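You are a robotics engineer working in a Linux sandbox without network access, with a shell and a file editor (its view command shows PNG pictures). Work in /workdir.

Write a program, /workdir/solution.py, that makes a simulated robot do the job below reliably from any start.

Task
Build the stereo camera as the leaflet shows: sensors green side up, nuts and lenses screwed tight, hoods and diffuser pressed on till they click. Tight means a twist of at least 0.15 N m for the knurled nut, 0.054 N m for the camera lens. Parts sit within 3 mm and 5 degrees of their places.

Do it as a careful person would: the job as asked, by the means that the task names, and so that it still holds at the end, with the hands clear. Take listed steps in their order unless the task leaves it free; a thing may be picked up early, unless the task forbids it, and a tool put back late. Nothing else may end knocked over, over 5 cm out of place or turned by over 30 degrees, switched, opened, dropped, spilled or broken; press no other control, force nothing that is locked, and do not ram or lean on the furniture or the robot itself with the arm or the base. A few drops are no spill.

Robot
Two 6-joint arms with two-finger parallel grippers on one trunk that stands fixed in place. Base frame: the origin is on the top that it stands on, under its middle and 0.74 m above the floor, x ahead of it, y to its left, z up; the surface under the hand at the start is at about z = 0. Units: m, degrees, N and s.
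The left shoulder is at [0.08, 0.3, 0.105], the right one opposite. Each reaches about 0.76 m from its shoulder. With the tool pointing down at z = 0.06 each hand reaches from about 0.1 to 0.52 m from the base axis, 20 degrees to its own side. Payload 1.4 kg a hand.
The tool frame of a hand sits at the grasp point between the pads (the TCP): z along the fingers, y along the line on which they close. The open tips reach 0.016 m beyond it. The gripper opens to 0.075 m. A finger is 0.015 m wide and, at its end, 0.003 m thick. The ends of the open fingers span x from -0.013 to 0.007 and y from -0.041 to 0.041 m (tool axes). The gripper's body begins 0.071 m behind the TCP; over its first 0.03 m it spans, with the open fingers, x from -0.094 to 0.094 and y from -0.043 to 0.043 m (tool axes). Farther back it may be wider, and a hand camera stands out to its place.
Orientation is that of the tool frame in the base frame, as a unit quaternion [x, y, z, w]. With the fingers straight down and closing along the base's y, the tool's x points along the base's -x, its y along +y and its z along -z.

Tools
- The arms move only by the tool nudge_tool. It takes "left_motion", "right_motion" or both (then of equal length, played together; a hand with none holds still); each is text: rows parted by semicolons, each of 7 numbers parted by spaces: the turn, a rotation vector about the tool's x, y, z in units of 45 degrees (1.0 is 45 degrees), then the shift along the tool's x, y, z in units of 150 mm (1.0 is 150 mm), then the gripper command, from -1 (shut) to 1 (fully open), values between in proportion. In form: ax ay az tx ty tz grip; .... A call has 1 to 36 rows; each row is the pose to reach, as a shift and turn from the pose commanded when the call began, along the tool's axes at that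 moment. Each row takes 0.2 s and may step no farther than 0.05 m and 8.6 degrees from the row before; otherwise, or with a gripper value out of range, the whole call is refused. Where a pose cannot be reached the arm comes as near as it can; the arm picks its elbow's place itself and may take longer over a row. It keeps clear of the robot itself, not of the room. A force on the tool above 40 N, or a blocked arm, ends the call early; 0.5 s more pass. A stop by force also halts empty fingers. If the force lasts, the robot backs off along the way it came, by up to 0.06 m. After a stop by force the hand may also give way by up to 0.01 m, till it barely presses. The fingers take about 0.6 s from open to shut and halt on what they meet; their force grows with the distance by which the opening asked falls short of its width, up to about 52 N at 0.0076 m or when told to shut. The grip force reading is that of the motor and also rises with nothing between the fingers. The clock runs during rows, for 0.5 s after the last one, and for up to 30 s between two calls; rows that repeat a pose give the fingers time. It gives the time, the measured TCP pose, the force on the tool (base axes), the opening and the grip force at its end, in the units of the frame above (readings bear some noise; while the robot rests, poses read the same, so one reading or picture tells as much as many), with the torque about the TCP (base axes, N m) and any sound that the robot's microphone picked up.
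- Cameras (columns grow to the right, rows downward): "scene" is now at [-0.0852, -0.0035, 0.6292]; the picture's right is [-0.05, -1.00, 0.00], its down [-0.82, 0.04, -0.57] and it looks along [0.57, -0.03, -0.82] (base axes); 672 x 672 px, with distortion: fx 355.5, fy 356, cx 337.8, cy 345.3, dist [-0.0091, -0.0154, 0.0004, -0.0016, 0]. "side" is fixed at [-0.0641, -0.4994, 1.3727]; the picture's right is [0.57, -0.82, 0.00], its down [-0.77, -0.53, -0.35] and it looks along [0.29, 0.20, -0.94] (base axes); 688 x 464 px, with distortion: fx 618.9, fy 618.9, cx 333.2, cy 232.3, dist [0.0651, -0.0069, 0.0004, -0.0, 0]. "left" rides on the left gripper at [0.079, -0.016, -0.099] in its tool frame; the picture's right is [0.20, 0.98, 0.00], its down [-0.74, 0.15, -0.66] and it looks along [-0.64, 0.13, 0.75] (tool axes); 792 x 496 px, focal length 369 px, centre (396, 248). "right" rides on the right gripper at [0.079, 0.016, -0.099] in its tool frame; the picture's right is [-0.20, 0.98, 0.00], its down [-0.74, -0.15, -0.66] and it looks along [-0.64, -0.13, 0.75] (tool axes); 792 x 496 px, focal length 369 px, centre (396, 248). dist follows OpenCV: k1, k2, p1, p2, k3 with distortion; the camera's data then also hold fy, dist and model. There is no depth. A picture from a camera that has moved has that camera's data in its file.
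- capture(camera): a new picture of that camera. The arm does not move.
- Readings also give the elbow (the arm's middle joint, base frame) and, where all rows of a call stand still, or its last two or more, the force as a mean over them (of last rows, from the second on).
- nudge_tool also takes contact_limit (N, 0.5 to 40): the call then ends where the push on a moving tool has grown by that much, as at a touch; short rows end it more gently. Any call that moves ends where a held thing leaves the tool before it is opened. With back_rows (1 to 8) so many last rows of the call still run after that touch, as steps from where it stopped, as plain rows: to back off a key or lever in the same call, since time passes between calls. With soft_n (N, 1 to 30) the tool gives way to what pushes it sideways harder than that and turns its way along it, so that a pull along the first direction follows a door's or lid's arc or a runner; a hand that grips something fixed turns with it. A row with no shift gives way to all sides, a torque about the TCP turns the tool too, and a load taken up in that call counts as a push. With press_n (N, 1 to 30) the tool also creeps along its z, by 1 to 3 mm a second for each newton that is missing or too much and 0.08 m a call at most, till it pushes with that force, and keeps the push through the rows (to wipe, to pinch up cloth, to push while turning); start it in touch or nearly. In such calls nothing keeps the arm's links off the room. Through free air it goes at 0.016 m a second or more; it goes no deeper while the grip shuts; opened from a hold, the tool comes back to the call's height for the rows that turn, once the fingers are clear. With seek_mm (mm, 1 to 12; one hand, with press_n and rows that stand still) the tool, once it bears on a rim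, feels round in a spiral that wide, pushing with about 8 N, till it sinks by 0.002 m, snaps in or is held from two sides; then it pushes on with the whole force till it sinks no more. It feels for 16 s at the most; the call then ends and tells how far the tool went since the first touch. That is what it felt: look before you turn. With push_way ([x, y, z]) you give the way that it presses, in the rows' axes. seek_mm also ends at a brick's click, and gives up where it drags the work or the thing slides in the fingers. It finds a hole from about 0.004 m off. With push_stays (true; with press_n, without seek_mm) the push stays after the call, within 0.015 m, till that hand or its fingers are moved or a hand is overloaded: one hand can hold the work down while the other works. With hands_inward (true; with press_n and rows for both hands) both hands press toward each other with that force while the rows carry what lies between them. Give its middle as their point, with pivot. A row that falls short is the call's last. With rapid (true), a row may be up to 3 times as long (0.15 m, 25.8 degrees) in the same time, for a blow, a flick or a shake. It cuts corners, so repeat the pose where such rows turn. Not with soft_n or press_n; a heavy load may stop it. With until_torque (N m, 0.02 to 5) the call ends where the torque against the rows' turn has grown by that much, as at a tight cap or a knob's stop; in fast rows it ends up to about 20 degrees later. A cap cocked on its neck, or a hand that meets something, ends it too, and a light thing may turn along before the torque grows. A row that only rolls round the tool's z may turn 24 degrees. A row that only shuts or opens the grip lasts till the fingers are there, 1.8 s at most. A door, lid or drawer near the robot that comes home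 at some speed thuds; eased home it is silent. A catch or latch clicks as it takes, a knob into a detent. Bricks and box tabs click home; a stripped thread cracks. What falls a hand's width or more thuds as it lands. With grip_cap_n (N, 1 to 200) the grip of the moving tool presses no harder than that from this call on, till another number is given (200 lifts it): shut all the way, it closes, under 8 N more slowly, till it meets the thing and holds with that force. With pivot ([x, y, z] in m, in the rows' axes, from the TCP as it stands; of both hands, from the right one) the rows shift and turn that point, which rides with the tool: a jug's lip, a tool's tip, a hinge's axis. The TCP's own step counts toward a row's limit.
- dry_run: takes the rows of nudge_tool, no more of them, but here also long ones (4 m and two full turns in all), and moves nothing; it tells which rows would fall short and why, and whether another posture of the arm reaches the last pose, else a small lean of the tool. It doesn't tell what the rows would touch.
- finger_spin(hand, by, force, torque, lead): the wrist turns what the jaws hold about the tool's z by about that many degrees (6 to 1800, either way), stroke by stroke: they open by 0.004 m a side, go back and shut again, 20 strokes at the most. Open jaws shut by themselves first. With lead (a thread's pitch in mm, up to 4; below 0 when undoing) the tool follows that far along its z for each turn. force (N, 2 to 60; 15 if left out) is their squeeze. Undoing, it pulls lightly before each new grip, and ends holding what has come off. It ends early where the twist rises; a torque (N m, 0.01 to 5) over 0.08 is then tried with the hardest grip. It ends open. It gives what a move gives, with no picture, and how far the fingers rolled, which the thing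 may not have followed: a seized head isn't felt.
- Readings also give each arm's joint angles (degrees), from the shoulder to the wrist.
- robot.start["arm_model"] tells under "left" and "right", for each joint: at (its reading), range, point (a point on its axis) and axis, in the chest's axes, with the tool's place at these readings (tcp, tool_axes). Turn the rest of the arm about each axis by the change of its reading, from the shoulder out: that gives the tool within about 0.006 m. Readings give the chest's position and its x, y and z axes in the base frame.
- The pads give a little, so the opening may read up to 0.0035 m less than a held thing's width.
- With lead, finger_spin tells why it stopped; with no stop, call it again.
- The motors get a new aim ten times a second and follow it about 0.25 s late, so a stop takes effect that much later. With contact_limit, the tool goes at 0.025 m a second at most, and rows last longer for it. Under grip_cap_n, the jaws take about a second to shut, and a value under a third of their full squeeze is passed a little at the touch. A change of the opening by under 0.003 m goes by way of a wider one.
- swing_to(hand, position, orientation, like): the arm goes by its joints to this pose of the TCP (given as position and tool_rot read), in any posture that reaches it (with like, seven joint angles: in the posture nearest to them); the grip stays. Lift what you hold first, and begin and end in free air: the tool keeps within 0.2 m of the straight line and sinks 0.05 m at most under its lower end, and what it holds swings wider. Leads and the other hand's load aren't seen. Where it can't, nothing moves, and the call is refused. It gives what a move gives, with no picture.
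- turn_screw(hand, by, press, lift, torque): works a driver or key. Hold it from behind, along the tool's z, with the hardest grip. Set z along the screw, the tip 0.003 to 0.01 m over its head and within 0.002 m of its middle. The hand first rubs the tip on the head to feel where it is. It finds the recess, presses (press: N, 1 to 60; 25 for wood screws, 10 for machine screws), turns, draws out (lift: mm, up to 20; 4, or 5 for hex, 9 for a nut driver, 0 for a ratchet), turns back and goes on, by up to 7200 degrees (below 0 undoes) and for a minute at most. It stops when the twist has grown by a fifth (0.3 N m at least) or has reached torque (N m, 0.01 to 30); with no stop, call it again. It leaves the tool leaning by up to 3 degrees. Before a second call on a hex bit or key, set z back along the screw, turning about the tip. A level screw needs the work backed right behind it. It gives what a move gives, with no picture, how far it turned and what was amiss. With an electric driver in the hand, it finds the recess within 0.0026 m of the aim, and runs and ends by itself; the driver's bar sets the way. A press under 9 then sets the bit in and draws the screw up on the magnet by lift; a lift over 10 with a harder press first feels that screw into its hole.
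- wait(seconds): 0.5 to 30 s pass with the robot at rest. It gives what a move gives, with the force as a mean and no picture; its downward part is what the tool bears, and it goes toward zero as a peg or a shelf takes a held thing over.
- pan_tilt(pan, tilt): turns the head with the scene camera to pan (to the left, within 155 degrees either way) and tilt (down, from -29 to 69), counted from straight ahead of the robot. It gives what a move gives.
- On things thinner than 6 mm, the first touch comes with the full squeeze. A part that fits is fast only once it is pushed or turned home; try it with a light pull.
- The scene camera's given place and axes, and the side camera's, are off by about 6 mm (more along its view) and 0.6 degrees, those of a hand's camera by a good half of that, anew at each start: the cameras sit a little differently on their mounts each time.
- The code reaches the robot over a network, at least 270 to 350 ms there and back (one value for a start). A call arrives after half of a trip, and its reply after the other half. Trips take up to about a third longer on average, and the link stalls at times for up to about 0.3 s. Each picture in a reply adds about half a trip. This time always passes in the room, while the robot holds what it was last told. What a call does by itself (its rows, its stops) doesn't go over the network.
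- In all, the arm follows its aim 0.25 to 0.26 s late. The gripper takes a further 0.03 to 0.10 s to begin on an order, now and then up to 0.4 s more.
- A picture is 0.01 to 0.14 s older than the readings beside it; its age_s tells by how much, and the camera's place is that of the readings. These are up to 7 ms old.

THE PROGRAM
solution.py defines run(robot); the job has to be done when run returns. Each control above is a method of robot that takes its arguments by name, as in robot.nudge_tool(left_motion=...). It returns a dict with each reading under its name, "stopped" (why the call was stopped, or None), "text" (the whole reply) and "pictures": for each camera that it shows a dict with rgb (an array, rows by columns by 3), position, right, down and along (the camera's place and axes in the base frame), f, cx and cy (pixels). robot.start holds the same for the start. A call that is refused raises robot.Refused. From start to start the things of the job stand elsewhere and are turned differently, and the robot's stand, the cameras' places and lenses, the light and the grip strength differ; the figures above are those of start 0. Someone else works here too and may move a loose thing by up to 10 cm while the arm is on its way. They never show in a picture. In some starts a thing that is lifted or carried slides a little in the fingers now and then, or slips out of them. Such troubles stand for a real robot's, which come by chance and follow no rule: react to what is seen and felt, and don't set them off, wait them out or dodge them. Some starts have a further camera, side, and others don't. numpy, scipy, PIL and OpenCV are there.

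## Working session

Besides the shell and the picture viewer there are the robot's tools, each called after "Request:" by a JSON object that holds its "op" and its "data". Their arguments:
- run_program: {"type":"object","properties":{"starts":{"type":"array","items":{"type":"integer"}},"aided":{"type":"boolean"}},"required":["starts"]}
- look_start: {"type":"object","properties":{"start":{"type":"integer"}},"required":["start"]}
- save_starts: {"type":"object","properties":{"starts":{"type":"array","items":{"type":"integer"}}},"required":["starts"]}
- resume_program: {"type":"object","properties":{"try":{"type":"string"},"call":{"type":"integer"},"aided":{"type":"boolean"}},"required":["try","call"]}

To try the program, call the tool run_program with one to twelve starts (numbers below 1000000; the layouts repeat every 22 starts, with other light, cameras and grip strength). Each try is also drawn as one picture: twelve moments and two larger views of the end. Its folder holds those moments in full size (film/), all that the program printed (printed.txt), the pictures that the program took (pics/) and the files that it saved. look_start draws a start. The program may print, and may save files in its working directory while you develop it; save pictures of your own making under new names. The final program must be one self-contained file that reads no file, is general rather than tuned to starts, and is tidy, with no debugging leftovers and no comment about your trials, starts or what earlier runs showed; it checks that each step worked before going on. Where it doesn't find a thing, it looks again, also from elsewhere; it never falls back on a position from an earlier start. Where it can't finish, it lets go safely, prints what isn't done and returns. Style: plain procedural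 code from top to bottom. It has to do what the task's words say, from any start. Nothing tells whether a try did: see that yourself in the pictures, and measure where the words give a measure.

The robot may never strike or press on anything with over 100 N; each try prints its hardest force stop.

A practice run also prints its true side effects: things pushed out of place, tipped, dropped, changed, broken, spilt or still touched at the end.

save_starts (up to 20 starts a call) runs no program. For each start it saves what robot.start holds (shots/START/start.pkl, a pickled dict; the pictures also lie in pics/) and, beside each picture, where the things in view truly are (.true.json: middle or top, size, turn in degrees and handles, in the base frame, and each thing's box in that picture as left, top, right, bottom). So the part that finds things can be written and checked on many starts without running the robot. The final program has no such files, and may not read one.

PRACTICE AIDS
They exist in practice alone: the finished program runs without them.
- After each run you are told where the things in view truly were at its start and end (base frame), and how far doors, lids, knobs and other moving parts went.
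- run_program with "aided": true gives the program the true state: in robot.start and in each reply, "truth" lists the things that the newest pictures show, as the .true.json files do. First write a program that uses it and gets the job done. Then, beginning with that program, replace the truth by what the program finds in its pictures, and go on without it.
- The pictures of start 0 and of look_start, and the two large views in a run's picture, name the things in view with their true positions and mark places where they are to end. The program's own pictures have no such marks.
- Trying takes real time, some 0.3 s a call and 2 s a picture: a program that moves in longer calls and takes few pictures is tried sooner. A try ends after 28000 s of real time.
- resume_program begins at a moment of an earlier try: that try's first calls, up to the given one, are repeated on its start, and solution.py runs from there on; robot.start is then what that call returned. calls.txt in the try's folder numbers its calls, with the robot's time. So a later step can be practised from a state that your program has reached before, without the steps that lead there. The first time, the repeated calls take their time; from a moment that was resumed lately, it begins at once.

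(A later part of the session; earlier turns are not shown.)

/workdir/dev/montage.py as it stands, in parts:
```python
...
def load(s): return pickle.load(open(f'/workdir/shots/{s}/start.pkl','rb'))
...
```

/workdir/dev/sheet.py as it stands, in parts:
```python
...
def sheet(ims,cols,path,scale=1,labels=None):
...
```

View /workdir/view/a.png

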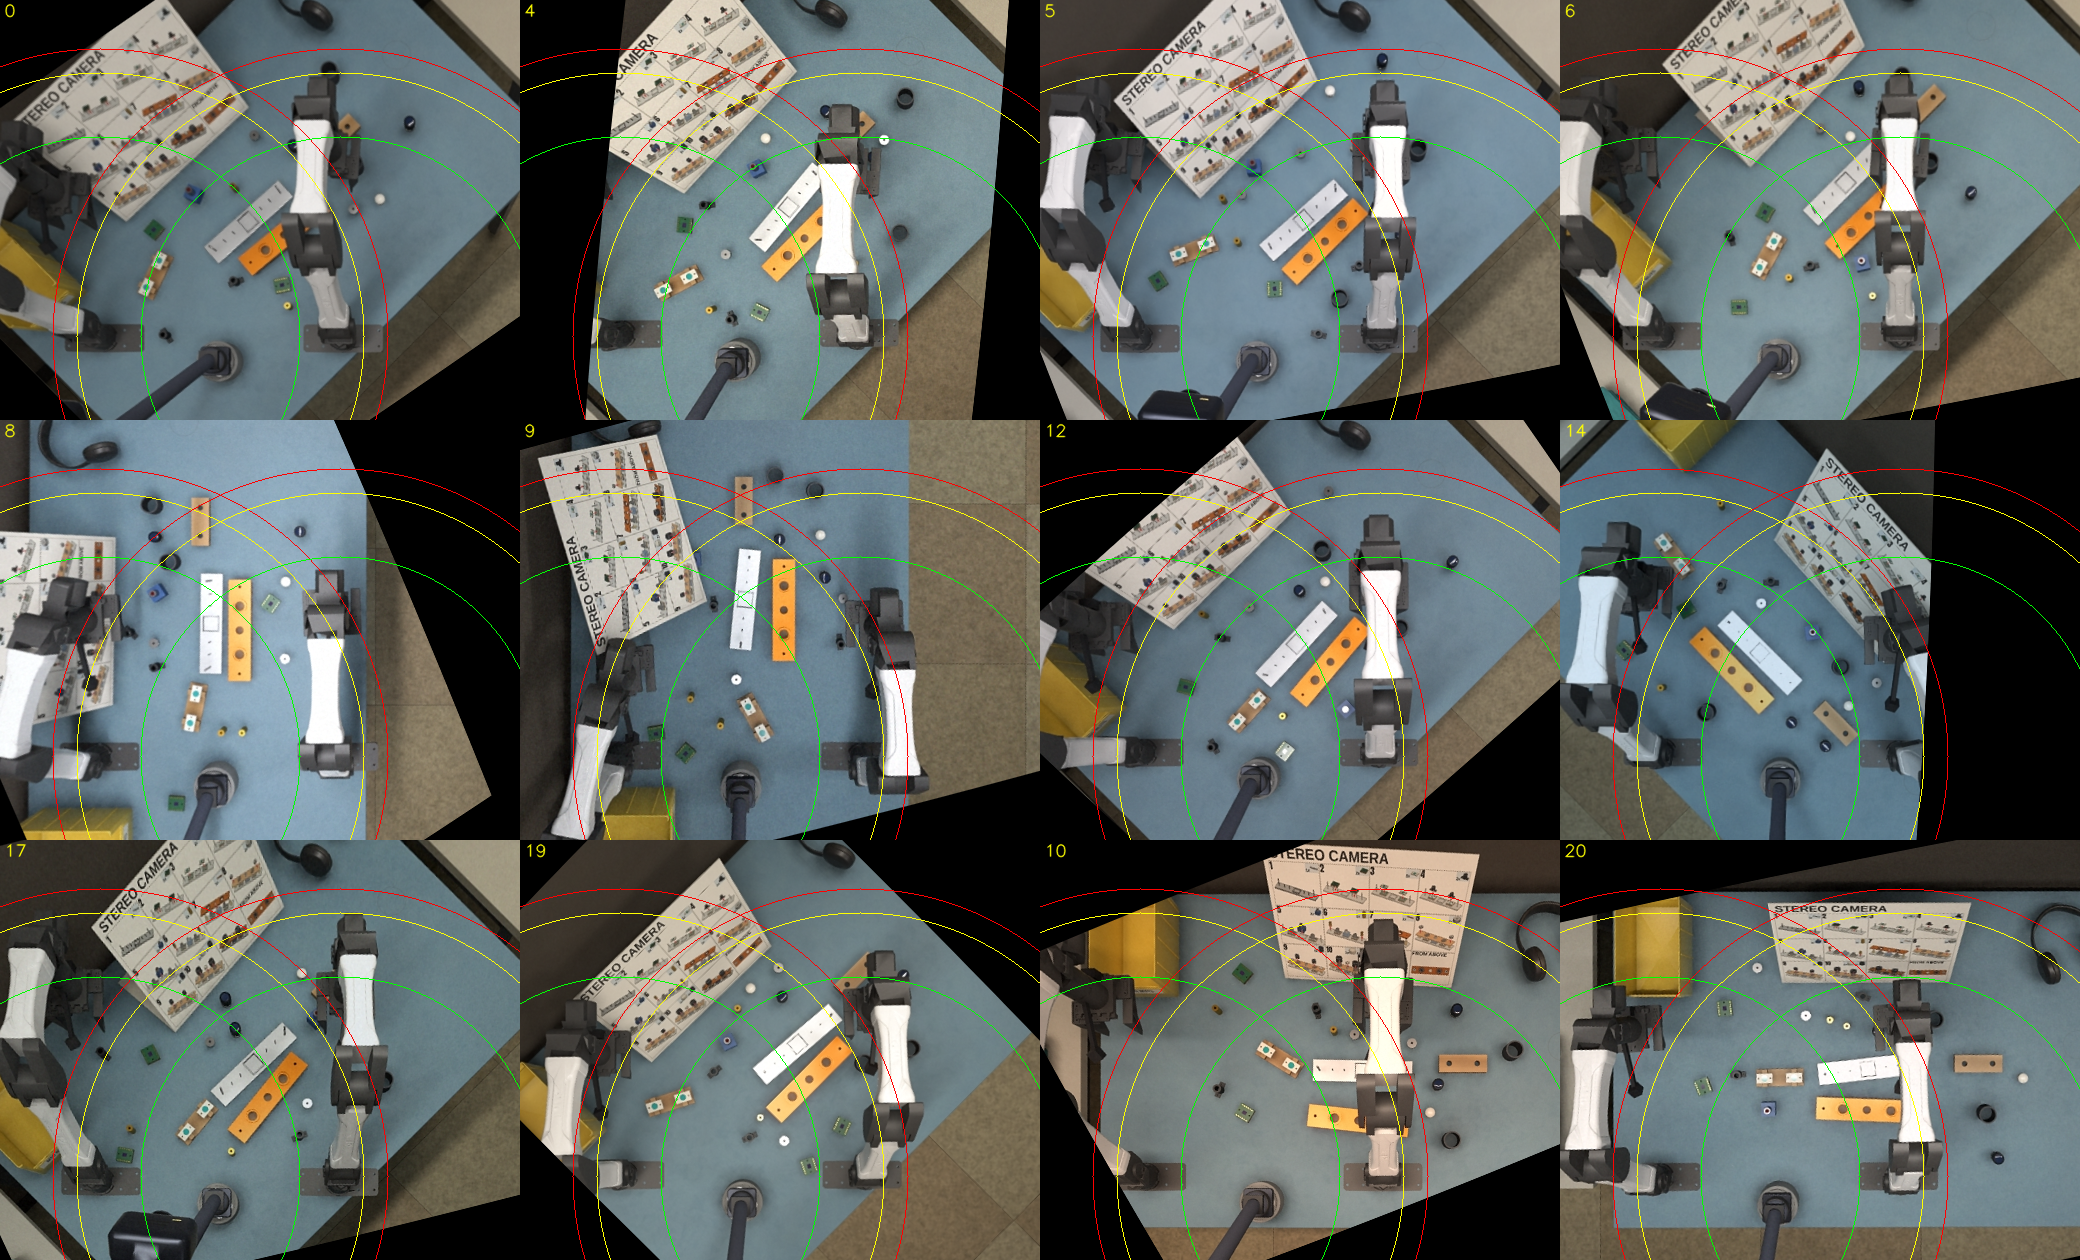

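```bash
cd /workdir; ls; ls dev runs; cat dev/lib0.py; cat solution.py
```

```text
dev
pics
runs
shots
solution.py
start0
view
dev:
__pycache__
ba0.pkl
ba0.py
ba1.pkl
e1.pkl
e1.py
e2.py
e3.py
e4.py
e5.py
fit0.py
kin.py
lib0.py
montage.py
sheet.py
truth.py

runs:
003_start13
004_start13
004_start18
005_start13
006_start18
import numpy as np, pickle, time
from scipy.spatial.transform import Rotation as Rot
np.set_printoptions(precision=4,suppress=True,linewidth=170)
SIDE={'left':1,'right':-1}
R0=np.diag([-1.,1,-1])
def rx(a): c,s=np.cos(a),np.sin(a); return np.array([[1,0,0],[0,c,-s],[0,s,c]])
def ry(a): c,s=np.cos(a),np.sin(a); return np.array([[c,0,s],[0,1,0],[-s,0,c]])
def rz(a): c,s=np.cos(a),np.sin(a); return np.array([[c,-s,0],[s,c,0],[0,0,1]])
def T_(R,p):
    T=np.eye(4); T[:3,:3]=R; T[:3,3]=p; return T
def inv(T): return T_(T[:3,:3].T,-T[:3,:3].T@T[:3,3])
L1=0.264; FA=np.array([0.245,0,0.06]); L2=np.linalg.norm(FA); A2=np.arctan2(.06,.245)
DROP=0.074; TOOL=np.array([0.044,0,0.1663])
# internal joints: yaw, q2, q3-90, q4-90, roll about +x, spin about +z
def fk(h,q,all=False):
    b=np.array([0.06,0.3*SIDE[h],0.105]); R1=rz(q[0]); s=b+R1@[0.02,0,0]
    R2=R1@ry(q[1]); e=s+R2@[0,0,L1]; R3=R2@ry(q[2]); w=e+R3@FA; R4=R3@ry(q[3]); W=w+R4@[0,0,-DROP]
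    R5=R4@rx(q[4]); R=R5@rz(q[5])@R0
    T=T_(R,W+R@TOOL)
    if all: return T,np.array([b,s,e,w,W,W]),np.array([[0,0,1],R1[:,1],R1[:,1],R1[:,1],R4[:,0],R5[:,2]])
    return T
def ik(h,T):
    R=T[:3,:3]; W=T[:3,3]-R@TOOL; b=np.array([0.06,0.3*SIDE[h],0.105]); d=W-b
    q1=np.arctan2(d[1],d[0]); M=rz(-q1)@R@R0
    phi=np.arctan2(M[0,2],M[2,2]); q5=-np.arcsin(M[1,2]); q6=np.arctan2(M[1,0],M[1,1])
    x=np.hypot(d[0],d[1])-0.02+DROP*np.sin(phi); z=d[2]+DROP*np.cos(phi); D=np.hypot(x,z)
    if D>=L1+L2: return None
    a=np.arccos((L1**2+D*D-L2**2)/(2*L1*D)); q2=np.arctan2(x,z)-a
    ex,ez=L1*np.sin(q2),L1*np.cos(q2); f=A2-np.arctan2(z-ez,x-ex)
    return np.array([q1,q2,f-q2,phi-f,q5,q6])
def jac(h,q):
    T,P,A=fk(h,q,True); return np.vstack([np.cross(A,T[:3,3]-P).T,A.T])
def read_T(r,h): return T_(Rot.from_quat(r[h+'_tool_rot']).as_matrix(),r[h+'_position'])
def read_q(r,h):
    j=r[h+'_joint angles']; s=SIDE[h]
    return np.radians([-s*j[0],j[1],j[3]-90,j[4]-90,s*(j[5]-90),s*j[6]])
def down(p,yaw=0,pitch=0): return T_(rz(np.radians(yaw))@ry(-np.radians(pitch))@R0,p)
class Arm:
    def __init__(s,robot,h):
        s.robot=robot; s.h=h; s.r=robot.start; s.cmd=read_T(s.r,h); s.grip=1; s.log=[]
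    def note(s,kind,r):
        s.r=r
        extra={k:v for k,v in r.items() if k not in s.robot.start and 'allow a turn' not in k and k!='truth' and 'mean force' not in k}
        s.log.append(dict(kind=kind,cmd=s.cmd.copy(),r={k:v for k,v in r.items() if k not in('pictures','text')}))
        if r['stopped'] or extra: print('  !!',kind,r['stopped'],extra)
    def swing(s,T):
        r=s.robot.swing_to(hand=s.h,position=list(T[:3,3]),orientation=list(Rot.from_matrix(T[:3,:3]).as_quat()))
        s.cmd=T.copy(); s.note('swing',r); return r
    def rows(s,Ts,grip=None,**kw):
        if grip is not None: s.grip=grip
        I=inv(s.cmd); out=[]
        for T in Ts:
            D=I@T; out.append(' '.join(f'{v:.6f}' for v in [*Rot.from_matrix(D[:3,:3]).as_rotvec(degrees=True)/45,*D[:3,3]/.15,s.grip]))
        r=s.robot.nudge_tool(**{s.h+'_motion':';'.join(out)},**kw)
        s.cmd=Ts[-1].copy(); s.note('nudge',r); return r
    def go(s,T,step=0.03,hold=0,n=None,**kw):
        q0=ik(s.h,s.cmd); q1=ik(s.h,T)
        if n is None: n=int(max(1,np.ceil(np.linalg.norm(T[:3,3]-s.cmd[:3,3])/step),np.ceil(np.degrees(Rot.from_matrix(s.cmd[:3,:3].T@T[:3,:3]).magnitude())/6.5)))
        w=Rot.from_matrix(s.cmd[:3,:3].T@T[:3,:3]).as_rotvec()
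        Ts=[T_(s.cmd[:3,:3]@Rot.from_rotvec(w*k/n).as_matrix(),s.cmd[:3,3]+(T[:3,3]-s.cmd[:3,3])*k/n) for k in range(1,n+1)]
        return s.rows(Ts+[T]*hold,**kw)
    def err(s): return np.degrees(ik(s.h,read_T(s.r,s.h))-ik(s.h,s.cmd))
    def show(s,tag=''):
        h=s.h; r=s.r
        print(f"{tag:10s} t{r['time']:.1f} dq",np.round(s.err(),2),'dp',np.round((np.array(r[h+'_position'])-s.cmd[:3,3])*1000,1),'F',r[h+'_ft_force'],r[h+'_wrist_torque'])
    def cap(s,cam=None):
        r=s.robot.capture(camera=cam or s.h); c=r['pictures'][cam or s.h]
        s.log.append(dict(kind='cap',cam=cam or s.h,pic=c,truth=r.get('truth'),r={k:v for k,v in s.r.items() if k not in('pictures','text')},cmd=s.cmd.copy())); return c
LIM=np.radians([[-145,145],[-85,115],[-85,83],[-176,-3],[-86,86],[-116,116]])
def ok(h,T):
    q=ik(h,T); return q is not None and bool(np.all(q>LIM[:,0]) and np.all(q<LIM[:,1]))
def goj(a,T,hold=0):
    q0=ik(a.h,a.cmd); q1=ik(a.h,T)
    for n in range(1,36):
        Ts=[fk(a.h,q0+(q1-q0)*k/n) for k in range(n+1)]
        if all(np.linalg.norm(A[:3,3]-B[:3,3])<0.035 and np.degrees(Rot.from_matrix(A[:3,:3].T@B[:3,:3]).magnitude())<8 for A,B in zip(Ts,Ts[1:])): break
    return a.rows(Ts[1:]+[T]*hold)
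def tofile():
    import sys; sys.stdout=open('out.txt','w',buffering=1)
import sys; sys.path.insert(0,'/workdir/dev')
from lib0 import *
def run(robot):
    tofile()
    A={h:Arm(robot,h) for h in SIDE}
    for h in SIDE:
        a=A[h]; a.swing(down([0.2,0.15*SIDE[h],0.10],-90*SIDE[h]))
        for g in (1,0.5,0,-0.5,-1):
            a.rows([a.cmd]*2,grip=g); a.cap(); print(h,g,a.r[h+'_opening'],a.r[h+'_grip_force'],a.r['time'])
        a.rows([a.cmd],grip=1)
        if h=='left': a.swing(down([0.25,0.3,0.12]))
    a=A['right']; rng=np.random.default_rng(1)
    for i in range(9):
        p=np.array([rng.uniform(.2,.33),rng.uniform(-.3,-.1),0.115]); yaw=rng.uniform(-30,90)
        goj(a,down(p,yaw)); goal=p-[0,0,.012]; 
        def rep(tag): print(tag,'t',a.r['time'],np.round((np.array(a.r['right_position'])-goal)*1000,1),np.round(Rot.from_matrix(read_T(a.r,'right')[:3,:3]@down(p,yaw)[:3,:3].T).as_rotvec(degrees=True),1),'cmd',np.round((a.cmd[:3,3]-goal)*1000,1),a.r['right_ft_force'])
        a.go(down(goal,yaw),n=2); rep('--arrive')
        for k in range(4):
            T=a.cmd.copy(); T[:3,3]+=(goal-a.r['right_position'])*(1,1,0.7)[i%3]
            if i%3==1:
                U=T.copy(); U[2,3]+=0.004; a.rows([U,T])
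            else: a.rows([T])
            rep('  fix%d'%(i%3))
        for k in range(3):
            goal=goal-[0,0,.004]; T=a.cmd.copy(); T[2,3]-=.004; a.go(T,n=2); rep('  down')
    pickle.dump({h:a.log for h,a in A.items()},open('log.pkl','wb'))
```

```bash
cd /workdir; cat dev/fit0.py; cat dev/e3.py; cat dev/sheet.py; cat dev/truth.py
```

```text
import numpy as np, cv2
from lib0 import *
from scipy.optimize import least_squares
# shapes in mm: ('box',x,y,z0,z1,hx,hy) ('cyl',x,y,z0,z1,r) ('ring',x,y,z,r) ('rect',x,y,z,hx,hy)
G=dict(bt=6,bl=126,bw=28,pa=46,pb=74,pr=1.5,ph=25,sx=110,sr=3,sh=53,ko=20.5,ki=17.5,kh=11,
       ft=5,fl=126,fw=28,fz=14,fc=9.5,fh=12.5,fri=16,fro=19.5,fe=3.7,fx=60,
       bh=14,bhr=2.3,bs=5,fd=8,fhr=2.3,hr=10.5,hi=6,hf=3,hw=7,hhr=2.3,
       spi=3.5,pz=28,pr2=8.5,nz=5,ni=2.7,lz=12,lg=11,hoi=18.5,hoo=21.5,dr=11,dh=12)
def shapes(g):
    S={}
    S['camera back plate']=[('box',0,0,0,g['bt'],g['bl'],g['bw']),('box',0,0,g['bt'],g['kh'],g['ko'],g['ko']),('rect',0,0,g['kh'],g['ki'],g['ki'])]+[('pin',s*g[k],0,g['bt'],g['ph'],g['pr']) for s in(-1,1) for k in('pa','pb')]+[('pin',s*g['sx'],0,g['bt'],g['sh'],g['sr']) for s in(-1,1)]
    z=g['fz']; t=z+g['ft']
    S['orange front plate']=[('box',0,0,z,t,g['fl'],g['fw']),('ring',0,0,t,g['fc'])]+[e for s in(-1,1) for e in [('ring',s*g['sx'],0,t,g['fe']),('cyl',s*g['fx'],0,t,23,g['fro']),('ring',s*g['fx'],0,23,g['fri'])]]
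    S['sensor board']=[('box',0,0,0,8,20,18),('rect',0,0,8,g['bs'],g['bs']),('ring',-g['bh'],0,8,g['bhr']),('ring',g['bh'],0,8,g['bhr'])]
    S['light filter']=[('box',0,0,14,18,20,12),('ring',0,0,18,g['fd']),('ring',-g['bh'],0,18,g['fhr']),('ring',g['bh'],0,18,g['fhr'])]
    S['lens holder']=[('box',0,0,0,g['hf'],20,g['hw']),('cyl',0,0,g['hf'],24,g['hr']),('ring',0,0,24,g['hi']),('ring',-g['bh'],0,g['hf'],g['hhr']),('ring',g['bh'],0,g['hf'],g['hhr'])]
    S['brass spacer']=[('cyl',0,0,0,29,8),('ring',0,0,29,g['spi'])]
    S['blue projector']=[('box',0,0,0,g['pz'],17,17),('cyl',0,0,g['pz'],46,g['pr2'])]
    S['knurled nut']=[('cyl',0,0,g['nz'],15,12),('ring',0,0,15,g['ni'])]
    S['camera lens']=[('cyl',0,0,g['lz'],33,14),('ring',0,0,33,g['lg'])]
    S['lens hood']=[('cyl',0,0,0,36,g['hoo']),('ring',0,0,36,g['hoi'])]
    S['diffuser']=[('cyl',0,0,0,g['dh'],g['dr'])]
    return S
def outline(shape,eye,counts=None,step=2.0):
    """edge points (mm), tangents, primitive index, facing flag; counts fixes the sampling"""
    P=[];D=[];K=[];F=[];used=[]
    def num(L):
        n=max(3,int(L/step)) if counts is None else counts[len(used)]
        used.append(n); return n
    def line(a,b,k,f=True):
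        a=np.array(a,float);b=np.array(b,float);L=np.linalg.norm(b-a);n=num(L)
        t=(np.arange(n)+.5)/n; P.append(a+t[:,None]*(b-a)); D.append(np.tile((b-a)/L,(n,1))); K.append(np.full(n,k)); F.append(np.full(n,f))
    def circle(x,y,z,r,k):
        n=num(max(2*np.pi*r,12*step)); a=np.arange(n)*2*np.pi/n; c,s=np.cos(a),np.sin(a)
        P.append(np.c_[x+r*c,y+r*s,np.full(n,z)]); D.append(np.c_[-s,c,0*s]); K.append(np.full(n,k)); F.append(np.ones(n,bool))
    for k,e in enumerate(shape):
        kind,x,y=e[:3]
        if kind in('box','rect'):
            hx,hy=e[-2:]; C=[(x-hx,y-hy),(x+hx,y-hy),(x+hx,y+hy),(x-hx,y+hy)]
            for i in range(4):
                for z in (e[3:5] if kind=='box' else e[3:4]): line((*C[i],z),(*C[(i+1)%4],z),k)
                if kind=='box' and e[4]-e[3]>7: line((*C[i],e[3]),(*C[i],e[4]),k)
        elif kind=='ring': circle(x,y,e[3],e[4],k)
        else:
            z0,z1,r=e[3:]
            if kind=='cyl': circle(x,y,z0,r,k); circle(x,y,z1,r,k)
            d=eye[:2]-(x,y); L=np.linalg.norm(d); a=np.arctan2(d[1],d[0]); b=np.arccos(min(1,r/L))
            for s in(-1,1):
                u=(x+r*np.cos(a+s*b),y+r*np.sin(a+s*b)); line((*u,z0),(*u,z1),k,L>r)
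    return np.vstack(P),np.vstack(D),np.concatenate(K),np.concatenate(F),used
def hidden(shape,eye,P,shrink=0.15):
    out=np.zeros(len(P),bool); d=eye-P; d[np.abs(d)<1e-9]=1e-9
    for e in shape:
        if e[0] in('ring','rect'): continue
        a=(e[3]+shrink-P[:,2])/d[:,2]; b=(e[4]-shrink-P[:,2])/d[:,2]; lo=np.maximum(np.minimum(a,b),0); hi=np.minimum(np.maximum(a,b),1)
        if e[0]=='box':
            for i in(0,1):
                a=(e[1+i]-e[5+i]+shrink-P[:,i])/d[:,i]; b=(e[1+i]+e[5+i]-shrink-P[:,i])/d[:,i]
                lo=np.maximum(lo,np.minimum(a,b)); hi=np.minimum(hi,np.maximum(a,b))
        else:
            o=P[:,:2]-e[1:3]; A=(d[:,:2]**2).sum(1); B=(o*d[:,:2]).sum(1); C=(o**2).sum(1)-(e[5]-shrink)**2
            disc=B*B-A*C; s=np.sqrt(np.maximum(disc,0)); lo=np.maximum(lo,(-B-s)/A); hi=np.where(disc>0,np.minimum(hi,(-B+s)/A),-1)
        out|=hi>lo
    return out
def camT(c):
    R=np.c_[c['right'],c['down'],c['along']]; return T_(Rot.from_matrix(R).as_matrix(),c['position'])
def proj(c,X): return X[:,:2]/X[:,2:]*c['f']+(c['cx']-.5,c['cy']-.5)
def app(T,P): return P@T[:3,:3].T+T[:3,3]
def twist(v): return T_(Rot.from_rotvec(v[3:]).as_matrix(),v[:3])
def fingermask(h):
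    m=np.zeros((496,792),np.uint8)
    a=np.array([(287,168),(303,172),(300,215),(275,330),(250,440),(400,440),(405,410),(465,410),(470,290),(485,205),(510,205),(545,255),(610,345),(690,455),(690,496),(100,496),(60,365),(200,260),(250,195)])
    if h=='right': a[:,0]=792-a[:,0]
    cv2.fillPoly(m,[a],1); return cv2.dilate(m,np.ones((13,13),np.uint8))>0
def prep(c):
    im=c['rgb'].astype(np.float32); return cv2.GaussianBlur(np.sqrt(im+8)*16,(0,0),0.7)
def profiles(im,p,n,R,st=0.5):
    o=np.arange(-R-1,R+1+1e-6,st); t=np.c_[-n[:,1],n[:,0]]; acc=0
    for k in(-1.2,0,1.2):
        X=p[:,None]+k*t[:,None]+o[None,:,None]*n[:,None]
        acc=acc+cv2.remap(im,X[...,0].astype(np.float32),X[...,1].astype(np.float32),cv2.INTER_LINEAR,borderMode=cv2.BORDER_REPLICATE)
    m=int(round(1/st)); g=np.linalg.norm(acc[:,m+m//2:acc.shape[1]-m//2]-acc[:,m//2:acc.shape[1]-m-m//2],axis=2)/3
    return o[m:len(o)-m],g
def match(im,p,n,R,sig):
    o,g=profiles(im,p,n,R)
    pk=(g[:,1:-1]>=g[:,:-2])&(g[:,1:-1]>g[:,2:])
    s=pk*np.minimum(g[:,1:-1],40)*np.exp(-.5*(o[1:-1]/sig)**2)
    i=s.argmax(1)+1; r=np.arange(len(p)); a,b,c=g[r,i-1],g[r,i],g[r,i+1]
    off=o[i]+0.5*0.5*(a-c)/np.minimum(a-2*b+c,-1e-6)
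    w=np.where(s.max(1)>0,np.clip((b-3)/12,0,1),0)
    return off,w
def samples(c,C,objs,S,mask,step=2.0):
    """objs: list of (name,T). returns per object dict with visible samples"""
    out=[]; Ci=inv(C)
    for j,(name,T) in enumerate(objs):
        eye=app(inv(T),C[None,:3,3])[0]*1000
        P,D,K,F,cnt=outline(S[name],eye,step=step); W=app(T,P/1000); X=app(Ci,W)
        v=F&(X[:,2]>0.03); X[~v,2]=1; p=proj(c,X); H,Wd=mask.shape
        v&=(p[:,0]>4)&(p[:,0]<Wd-5)&(p[:,1]>4)&(p[:,1]<H-5)
        if not v.any(): continue
        v[v]=~mask[p[v,1].astype(int),p[v,0].astype(int)]
        for n2,T2 in objs:
            I=inv(T2); v[v]=~hidden(S[n2],app(I,C[None,:3,3])[0]*1000,app(I,W[v])*1000)
        if v.sum()<5: continue
        t=proj(c,app(Ci@T,(P+D*.1)/1000)[v])-p[v]; t/=np.linalg.norm(t,axis=1)[:,None]
        out.append(dict(j=j,name=name,v=v,P=P[v]/1000,W=W[v],p=p[v],n=np.c_[-t[:,1],t[:,0]],K=K[v],cnt=cnt,eye=eye))
    return out
def coarse(im,p,n,R):
    gx=cv2.Sobel(im,-1,1,0)/8; gy=cv2.Sobel(im,-1,0,1)/8; score=np.zeros((2*R+1,2*R+1),np.float32)
    b=np.round(np.arctan2(n[:,1],n[:,0])/np.pi*8).astype(int)%8
    for k in range(8):
        a=k*np.pi/8; e=np.minimum(np.linalg.norm(gx*np.cos(a)+gy*np.sin(a),axis=2)/12,1).astype(np.float32)
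        e=cv2.copyMakeBorder(cv2.GaussianBlur(cv2.dilate(e,np.ones((3,3))),(0,0),2.5),R,R,R,R,0)
        for x,y in np.round(p[b==k]).astype(int): score+=e[y:y+2*R+1,x:x+2*R+1]
    y,x=np.unravel_index(score.argmax(),score.shape); return np.array([x-R,y-R])
def fitcam(c,C,objs,S,mask,R0=50):
    im=prep(c)
    if R0:
        sm=samples(c,C,objs,S,mask,4); 
        if not sm: return None
        p=np.vstack([s['p'] for s in sm]); n=np.vstack([s['n'] for s in sm]); W=np.vstack([s['W'] for s in sm])
        d=coarse(im,p,n,R0)
        f=lambda v:np.r_[(proj(c,app(inv(C@twist(v)),W[::5]))-p[::5]-d).ravel()/5,v[:3]/.004,v[3:]/.05]
        C=C@twist(least_squares(f,np.zeros(6)).x)
    for R in ((16,12,8,6,4,3,2,2) if R0 else (4,3,2)):
        sm=samples(c,C,objs,S,mask)
        if not sm: return None
        p=np.vstack([s['p'] for s in sm]); n=np.vstack([s['n'] for s in sm]); W=np.vstack([s['W'] for s in sm])
        off,w=match(im,p,n,R,R*.7)
        f=lambda v:np.r_[w*(((proj(c,app(inv(C@twist(v)),W))-p)*n).sum(1)-off),v[:3]/.01,v[3:]/.05]
        r=least_squares(f,np.zeros(6),loss='cauchy',f_scale=R/4,x_scale='jac'); C=C@twist(r.x)
    good=(np.abs(r.fun[:-6])<0.8*w)&(w>.3)
    return C,good.mean(),len(p)
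def draw(c,sm,z=1):
    im=cv2.resize(c['rgb'],None,fx=z,fy=z,interpolation=cv2.INTER_CUBIC)
    for s in sm:
        for x,y in s['p']: im[int((y+.5)*z),int((x+.5)*z)]=(255,0,255) if z<2 else (0,255,0)
    return im
from ba0 import *
C,objs,g=pickle.load(open('/workdir/dev/ba1.pkl','rb'))
def grav(h,q):
    T,P,A=fk(h,q,True); m=[(1,(P[1]+P[2])/2,1.3),(2,(P[2]+P[3])/2,1.0),(3,P[3]*.5+P[4]*.5,.45),(4,P[4],.35),(5,P[4]+T[:3,:3]@[0.01,0,.07],.7)]
    return np.array([sum(A[j]@np.cross(c-P[j],[0,0,-9.81*w]) for k,c,w in m if k>=j) for j in range(6)])
for h in SIDE:
    E=[e for i,e in enumerate(C) if e['cam']==h and i not in(19,4)]
    M=np.mean([inv(read_T(e['r'],h))@camT(e['pic']) for e in E],0); M[:3,:3]=Rot.from_matrix(M[:3,:3]).as_matrix(); print(M)
    Q=[]
    for e in E:
        T=camT(e['pic'])@inv(M); T[:3,3]=e['r'][h+'_position']; Q.append(ik(h,T))
    TA=[grav(h,q) for q in Q]
    def res(x,mode):
        out=[]
        for e,q,t in zip(E,Q,TA):
            dq=x[:6].copy()
            if mode>0: dq[1:5]+=x[12:16]*t[1:5]
            if mode>1: dq+=x[16:22]*(q-np.mean(Q,0))
            T=fk(h,q+dq); Tt=e['C']@inv(M@twist(x[6:12])); 
            if mode>2: T=twist(x[22:28])@T
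            out.append(np.r_[(Tt[:3,3]-T[:3,3])*1000,Rot.from_matrix(Tt[:3,:3]@T[:3,:3].T).as_rotvec(degrees=True)*3])
        return np.r_[np.ravel(out),x[:6]/.1,x[6:9]/.01,x[9:12]/.02,x[12:]/.05]
    for mode in(0,1,2,3):
        r=least_squares(res,np.zeros(28),args=(mode,)); x=r.x; R=r.fun[:-28].reshape(-1,6)/[1,1,1,3,3,3]
        print(h,mode,'rms',R.std(0).round(2),'dq',np.degrees(x[:6]).round(2),'cam',(x[6:9]*1000).round(1),np.degrees(x[9:12]).round(2),'comp',np.degrees(x[12:16]).round(2),x[16:22].round(3),x[22:].round(4))
        if mode==1 and h=='left':
            for e,q,t,rr in zip(E,Q,TA,R): print('   ',np.degrees(q).round(0),t.round(2),rr.round(2))
import cv2,numpy as np
def sheet(ims,cols,path,scale=1,labels=None):
    ims=[cv2.resize(np.ascontiguousarray(i),None,fx=scale,fy=scale,interpolation=cv2.INTER_CUBIC if scale>1 else cv2.INTER_AREA) for i in ims]
    H=max(i.shape[0] for i in ims); W=max(i.shape[1] for i in ims)
    rows=(len(ims)+cols-1)//cols; out=np.zeros((rows*H,cols*W,3),np.uint8)
    for k,i in enumerate(ims):
        if i.ndim==2: i=np.dstack([i]*3)
        y,x=k//cols*H,k%cols*W; out[y:y+i.shape[0],x:x+i.shape[1]]=i
        cv2.putText(out,str(labels[k] if labels else k),(x+4,y+16),0,.55,(255,255,0),1,cv2.LINE_AA)
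    cv2.imwrite(path,out[:,:,::-1])
import json,glob,pickle,numpy as np
def things(s):
    out={}
    for f in glob.glob(f'/workdir/shots/{s}/pics/*.true.json'):
        for t in json.load(open(f))['things']:
            out[(t['name'],tuple(t['centre']))]=t
    return list(out.values())
if __name__=='__main__':
  for s in range(0,26):
    T=things(s); d=pickle.load(open(f'/workdir/shots/{s}/start.pkl','rb'))
    bp=[t for t in T if t['name']=='camera back plate'][0]
    fp=[t for t in T if t['name']=='orange front plate'][0]
    print(s,len(T),'back',bp['centre'][:2],bp['yaw'],'front',fp['centre'][:2],fp['yaw'],'side' in d['pictures'],d['left_position'],d['right_position'],d['head pan, tilt'])
  names={}
  for s in range(40):
    for t in things(s): names.setdefault(t['name'],set()).add((tuple(t['size']),tuple(t['foot_top_z']),t['tilt']))
  for k,v in names.items(): print(k,v)
```

View /workdir/start0/pics/000_scene.png

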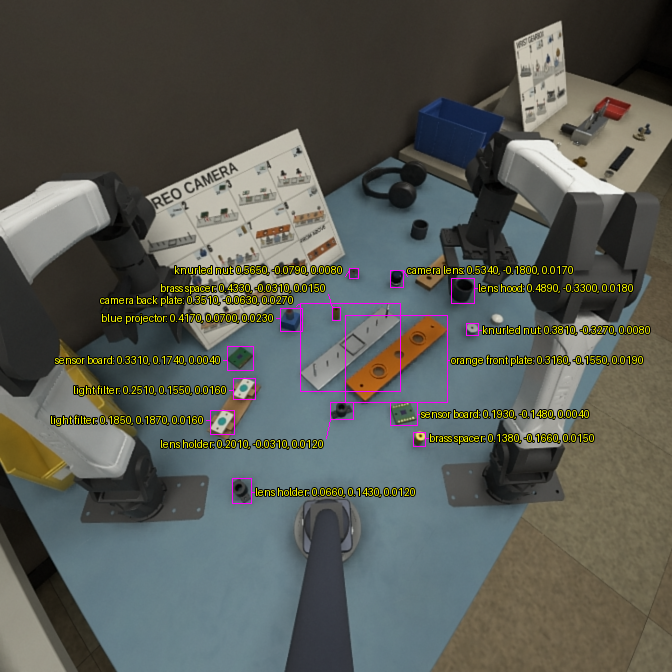

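```bash
cd /workdir/dev; python e3.py 2>&1 | grep -E "rms" ; python - <<'E'
import pickle,numpy as np,cv2
from sheet import sheet
ims=[]
for s in range(24):
    d=pickle.load(open(f'/workdir/shots/{s}/start.pkl','rb'))
    ims.append(d['pictures']['scene']['rgb'][90:600])
sheet(ims,6,'/workdir/view/a.png',0.49)
print({k:(v if k!='rgb' else v.shape) for k,v in d['pictures']['scene'].items()})
E
python truth.py | tail -11; head -c 900 ../shots/0/pics/000_scene.true.json
```

```text
left 0 rms [1.19 2.78 1.96 0.29 0.28 0.12] dq [-0.79 -1.35  2.32 -2.91  0.65  1.83] cam [ 1.2  3.2 -1.5] [-0.25  0.38  0.35] comp [0. 0. 0. 0.] [0. 0. 0. 0. 0. 0.] [0. 0. 0. 0. 0. 0.]
left 1 rms [1.37 2.79 0.76 0.31 0.22 0.11] dq [-0.91 -3.24  4.04 -2.51  0.88  1.82] cam [1.5 1.  0.9] [-0.12  0.27  0.01] comp [ 0.2  -0.38  0.94  2.25] [0. 0. 0. 0. 0. 0.] [0. 0. 0. 0. 0. 0.]
left 2 rms [1.04 1.38 0.69 0.25 0.19 0.48] dq [-0.76 -3.33  4.74 -2.65  0.93  1.55] cam [0.4 0.6 0.2] [-0.03  0.35 -0.11] comp [ 0.22 -0.52  0.95 -0.25] [ 0.021 -0.015 -0.008 -0.004 -0.006 -0.003] [0. 0. 0. 0. 0. 0.]
left 3 rms [0.38 0.68 0.24 0.16 0.11 0.11] dq [-0.31 -2.1   0.91 -1.97  0.7   1.31] cam [0.4 0.5 0.8] [0.05 0.22 0.1 ] comp [ 0.32 -0.22  0.53  0.02] [ 0.    -0.035  0.003  0.003 -0.006 -0.001] [-0.0084  0.     -0.0021  0.0012 -0.005   0.0012]
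right 0 rms [0.62 0.76 1.05 0.31 0.16 0.12] dq [ 0.05  0.13  0.15 -0.29  0.2   0.69] cam [ 1.7  0.3 -4.9] [-0.25 -0.27 -0.38] comp [0. 0. 0. 0.] [0. 0. 0. 0. 0. 0.] [0. 0. 0. 0. 0. 0.]
right 1 rms [0.5  0.68 0.67 0.25 0.15 0.1 ] dq [ 0.16 -1.35  0.63 -0.5  -0.07  0.58] cam [ 1.1 -0.2 -3. ] [ 0.17 -0.12 -0.18] comp [ 0.1  -0.02  0.33  0.49] [0. 0. 0. 0. 0. 0.] [0. 0. 0. 0. 0. 0.]
right 2 rms [0.48 0.49 0.65 0.23 0.13 0.09] dq [-0.02 -1.44  0.55  0.29  0.04  0.76] cam [ 1.9 -1.6 -1.2] [-0.25 -0.14 -0.24] comp [ 0.12 -0.09  0.32  0.16] [ 0.007 -0.002  0.001 -0.005 -0.014  0.006] [0. 0. 0. 0. 0. 0.]
right 3 rms [0.52 0.46 0.5  0.13 0.08 0.09] dq [-0.13  0.12 -0.18 -0.3   0.31  0.81] cam [ 1.5 -0.1 -1.8] [-0.02 -0.12 -0.22] comp [0.05 0.06 0.22 0.1 ] [ 0.003  0.001  0.    -0.001 -0.012  0.003] [-0.0008 -0.0002  0.0007  0.0029 -0.0128 -0.0008]
{'position': array([-0.0835,  0.0251,  0.6363]), 'right': array([ 0.312 , -0.9501,  0.    ]), 'down': array([-0.7308, -0.2399, -0.639 ]), 'along': array([ 0.6072,  0.1994, -0.7692]), 'f': 345.8, 'cx': 337.8, 'cy': 345.3, 'fy': 346.2, 'dist': array([-0.0091, -0.0154,  0.0004, -0.0016,  0.    ]), 'model': 'radial', 'age_s': 0.025, 'rgb': (672, 672, 3)}
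25 16 back [0.334, 0.262] -90.0 front [0.236, 0.212] -95.0 True [0.1894, 0.6271, 0.1166] [0.3968, -0.2967, 0.1222] [20.6, 56.4]
camera back plate {((0.252, 0.056, 0.054), (0.0, 0.054), 0)}
sensor board {((0.04, 0.036, 0.008), (0.0, 0.008), 0)}
light filter {((0.04, 0.024, 0.004), (0.014, 0.018), 0)}
lens holder {((0.04, 0.021, 0.024), (0.0, 0.024), 0)}
brass spacer {((0.016, 0.016, 0.029), (0.0, 0.029), 0)}
blue projector {((0.034, 0.034, 0.046), (0.0, 0.046), 0)}
orange front plate {((0.252, 0.056, 0.009), (0.014, 0.023), 0)}
knurled nut {((0.024, 0.024, 0.015), (0.0, 0.015), 0)}
camera lens {((0.028, 0.028, 0.033), (0.0, 0.033), 0)}
lens hood {((0.043, 0.043, 0.036), (0.0, 0.036), 0)}
{"time_s": 0.0, "things": [{"name": "camera back plate", "centre": [0.351, -0.063, 0.027], "size": [0.252, 0.056, 0.054], "yaw": 132.0, "tilt": 0, "foot_top_z": [0.0, 0.054], "box": [300, 303, 400, 391]}, {"name": "sensor board", "centre": [0.193, -0.148, 0.004], "size": [0.04, 0.036, 0.008], "yaw": 102.0, "tilt": 0, "foot_top_z": [0.0, 0.008], "box": [390, 402, 417, 425]}, {"name": "light filter", "centre": [0.185, 0.187, 0.016], "size": [0.04, 0.024, 0.004], "yaw": -26.0, "tilt": 0, "foot_top_z": [0.014, 0.018], "box": [210, 410, 234, 434]}, {"name": "lens holder", "centre": [0.066, 0.143, 0.012], "size": [0.04, 0.021, 0.024], "yaw": -147.0, "tilt": 0, "foot_top_z": [0.0, 0.024], "box": [232, 478, 251, 503]}, {"name": "brass spacer", "centre": [0.138, -0.166, 0.015], "size": [0.016, 0.016, 0.029], "yaw": 133.0, "tilt": 0, "foot_top_z": [0.0, 0.029], "box": [413, 432, 425, 446]}, {"name
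```

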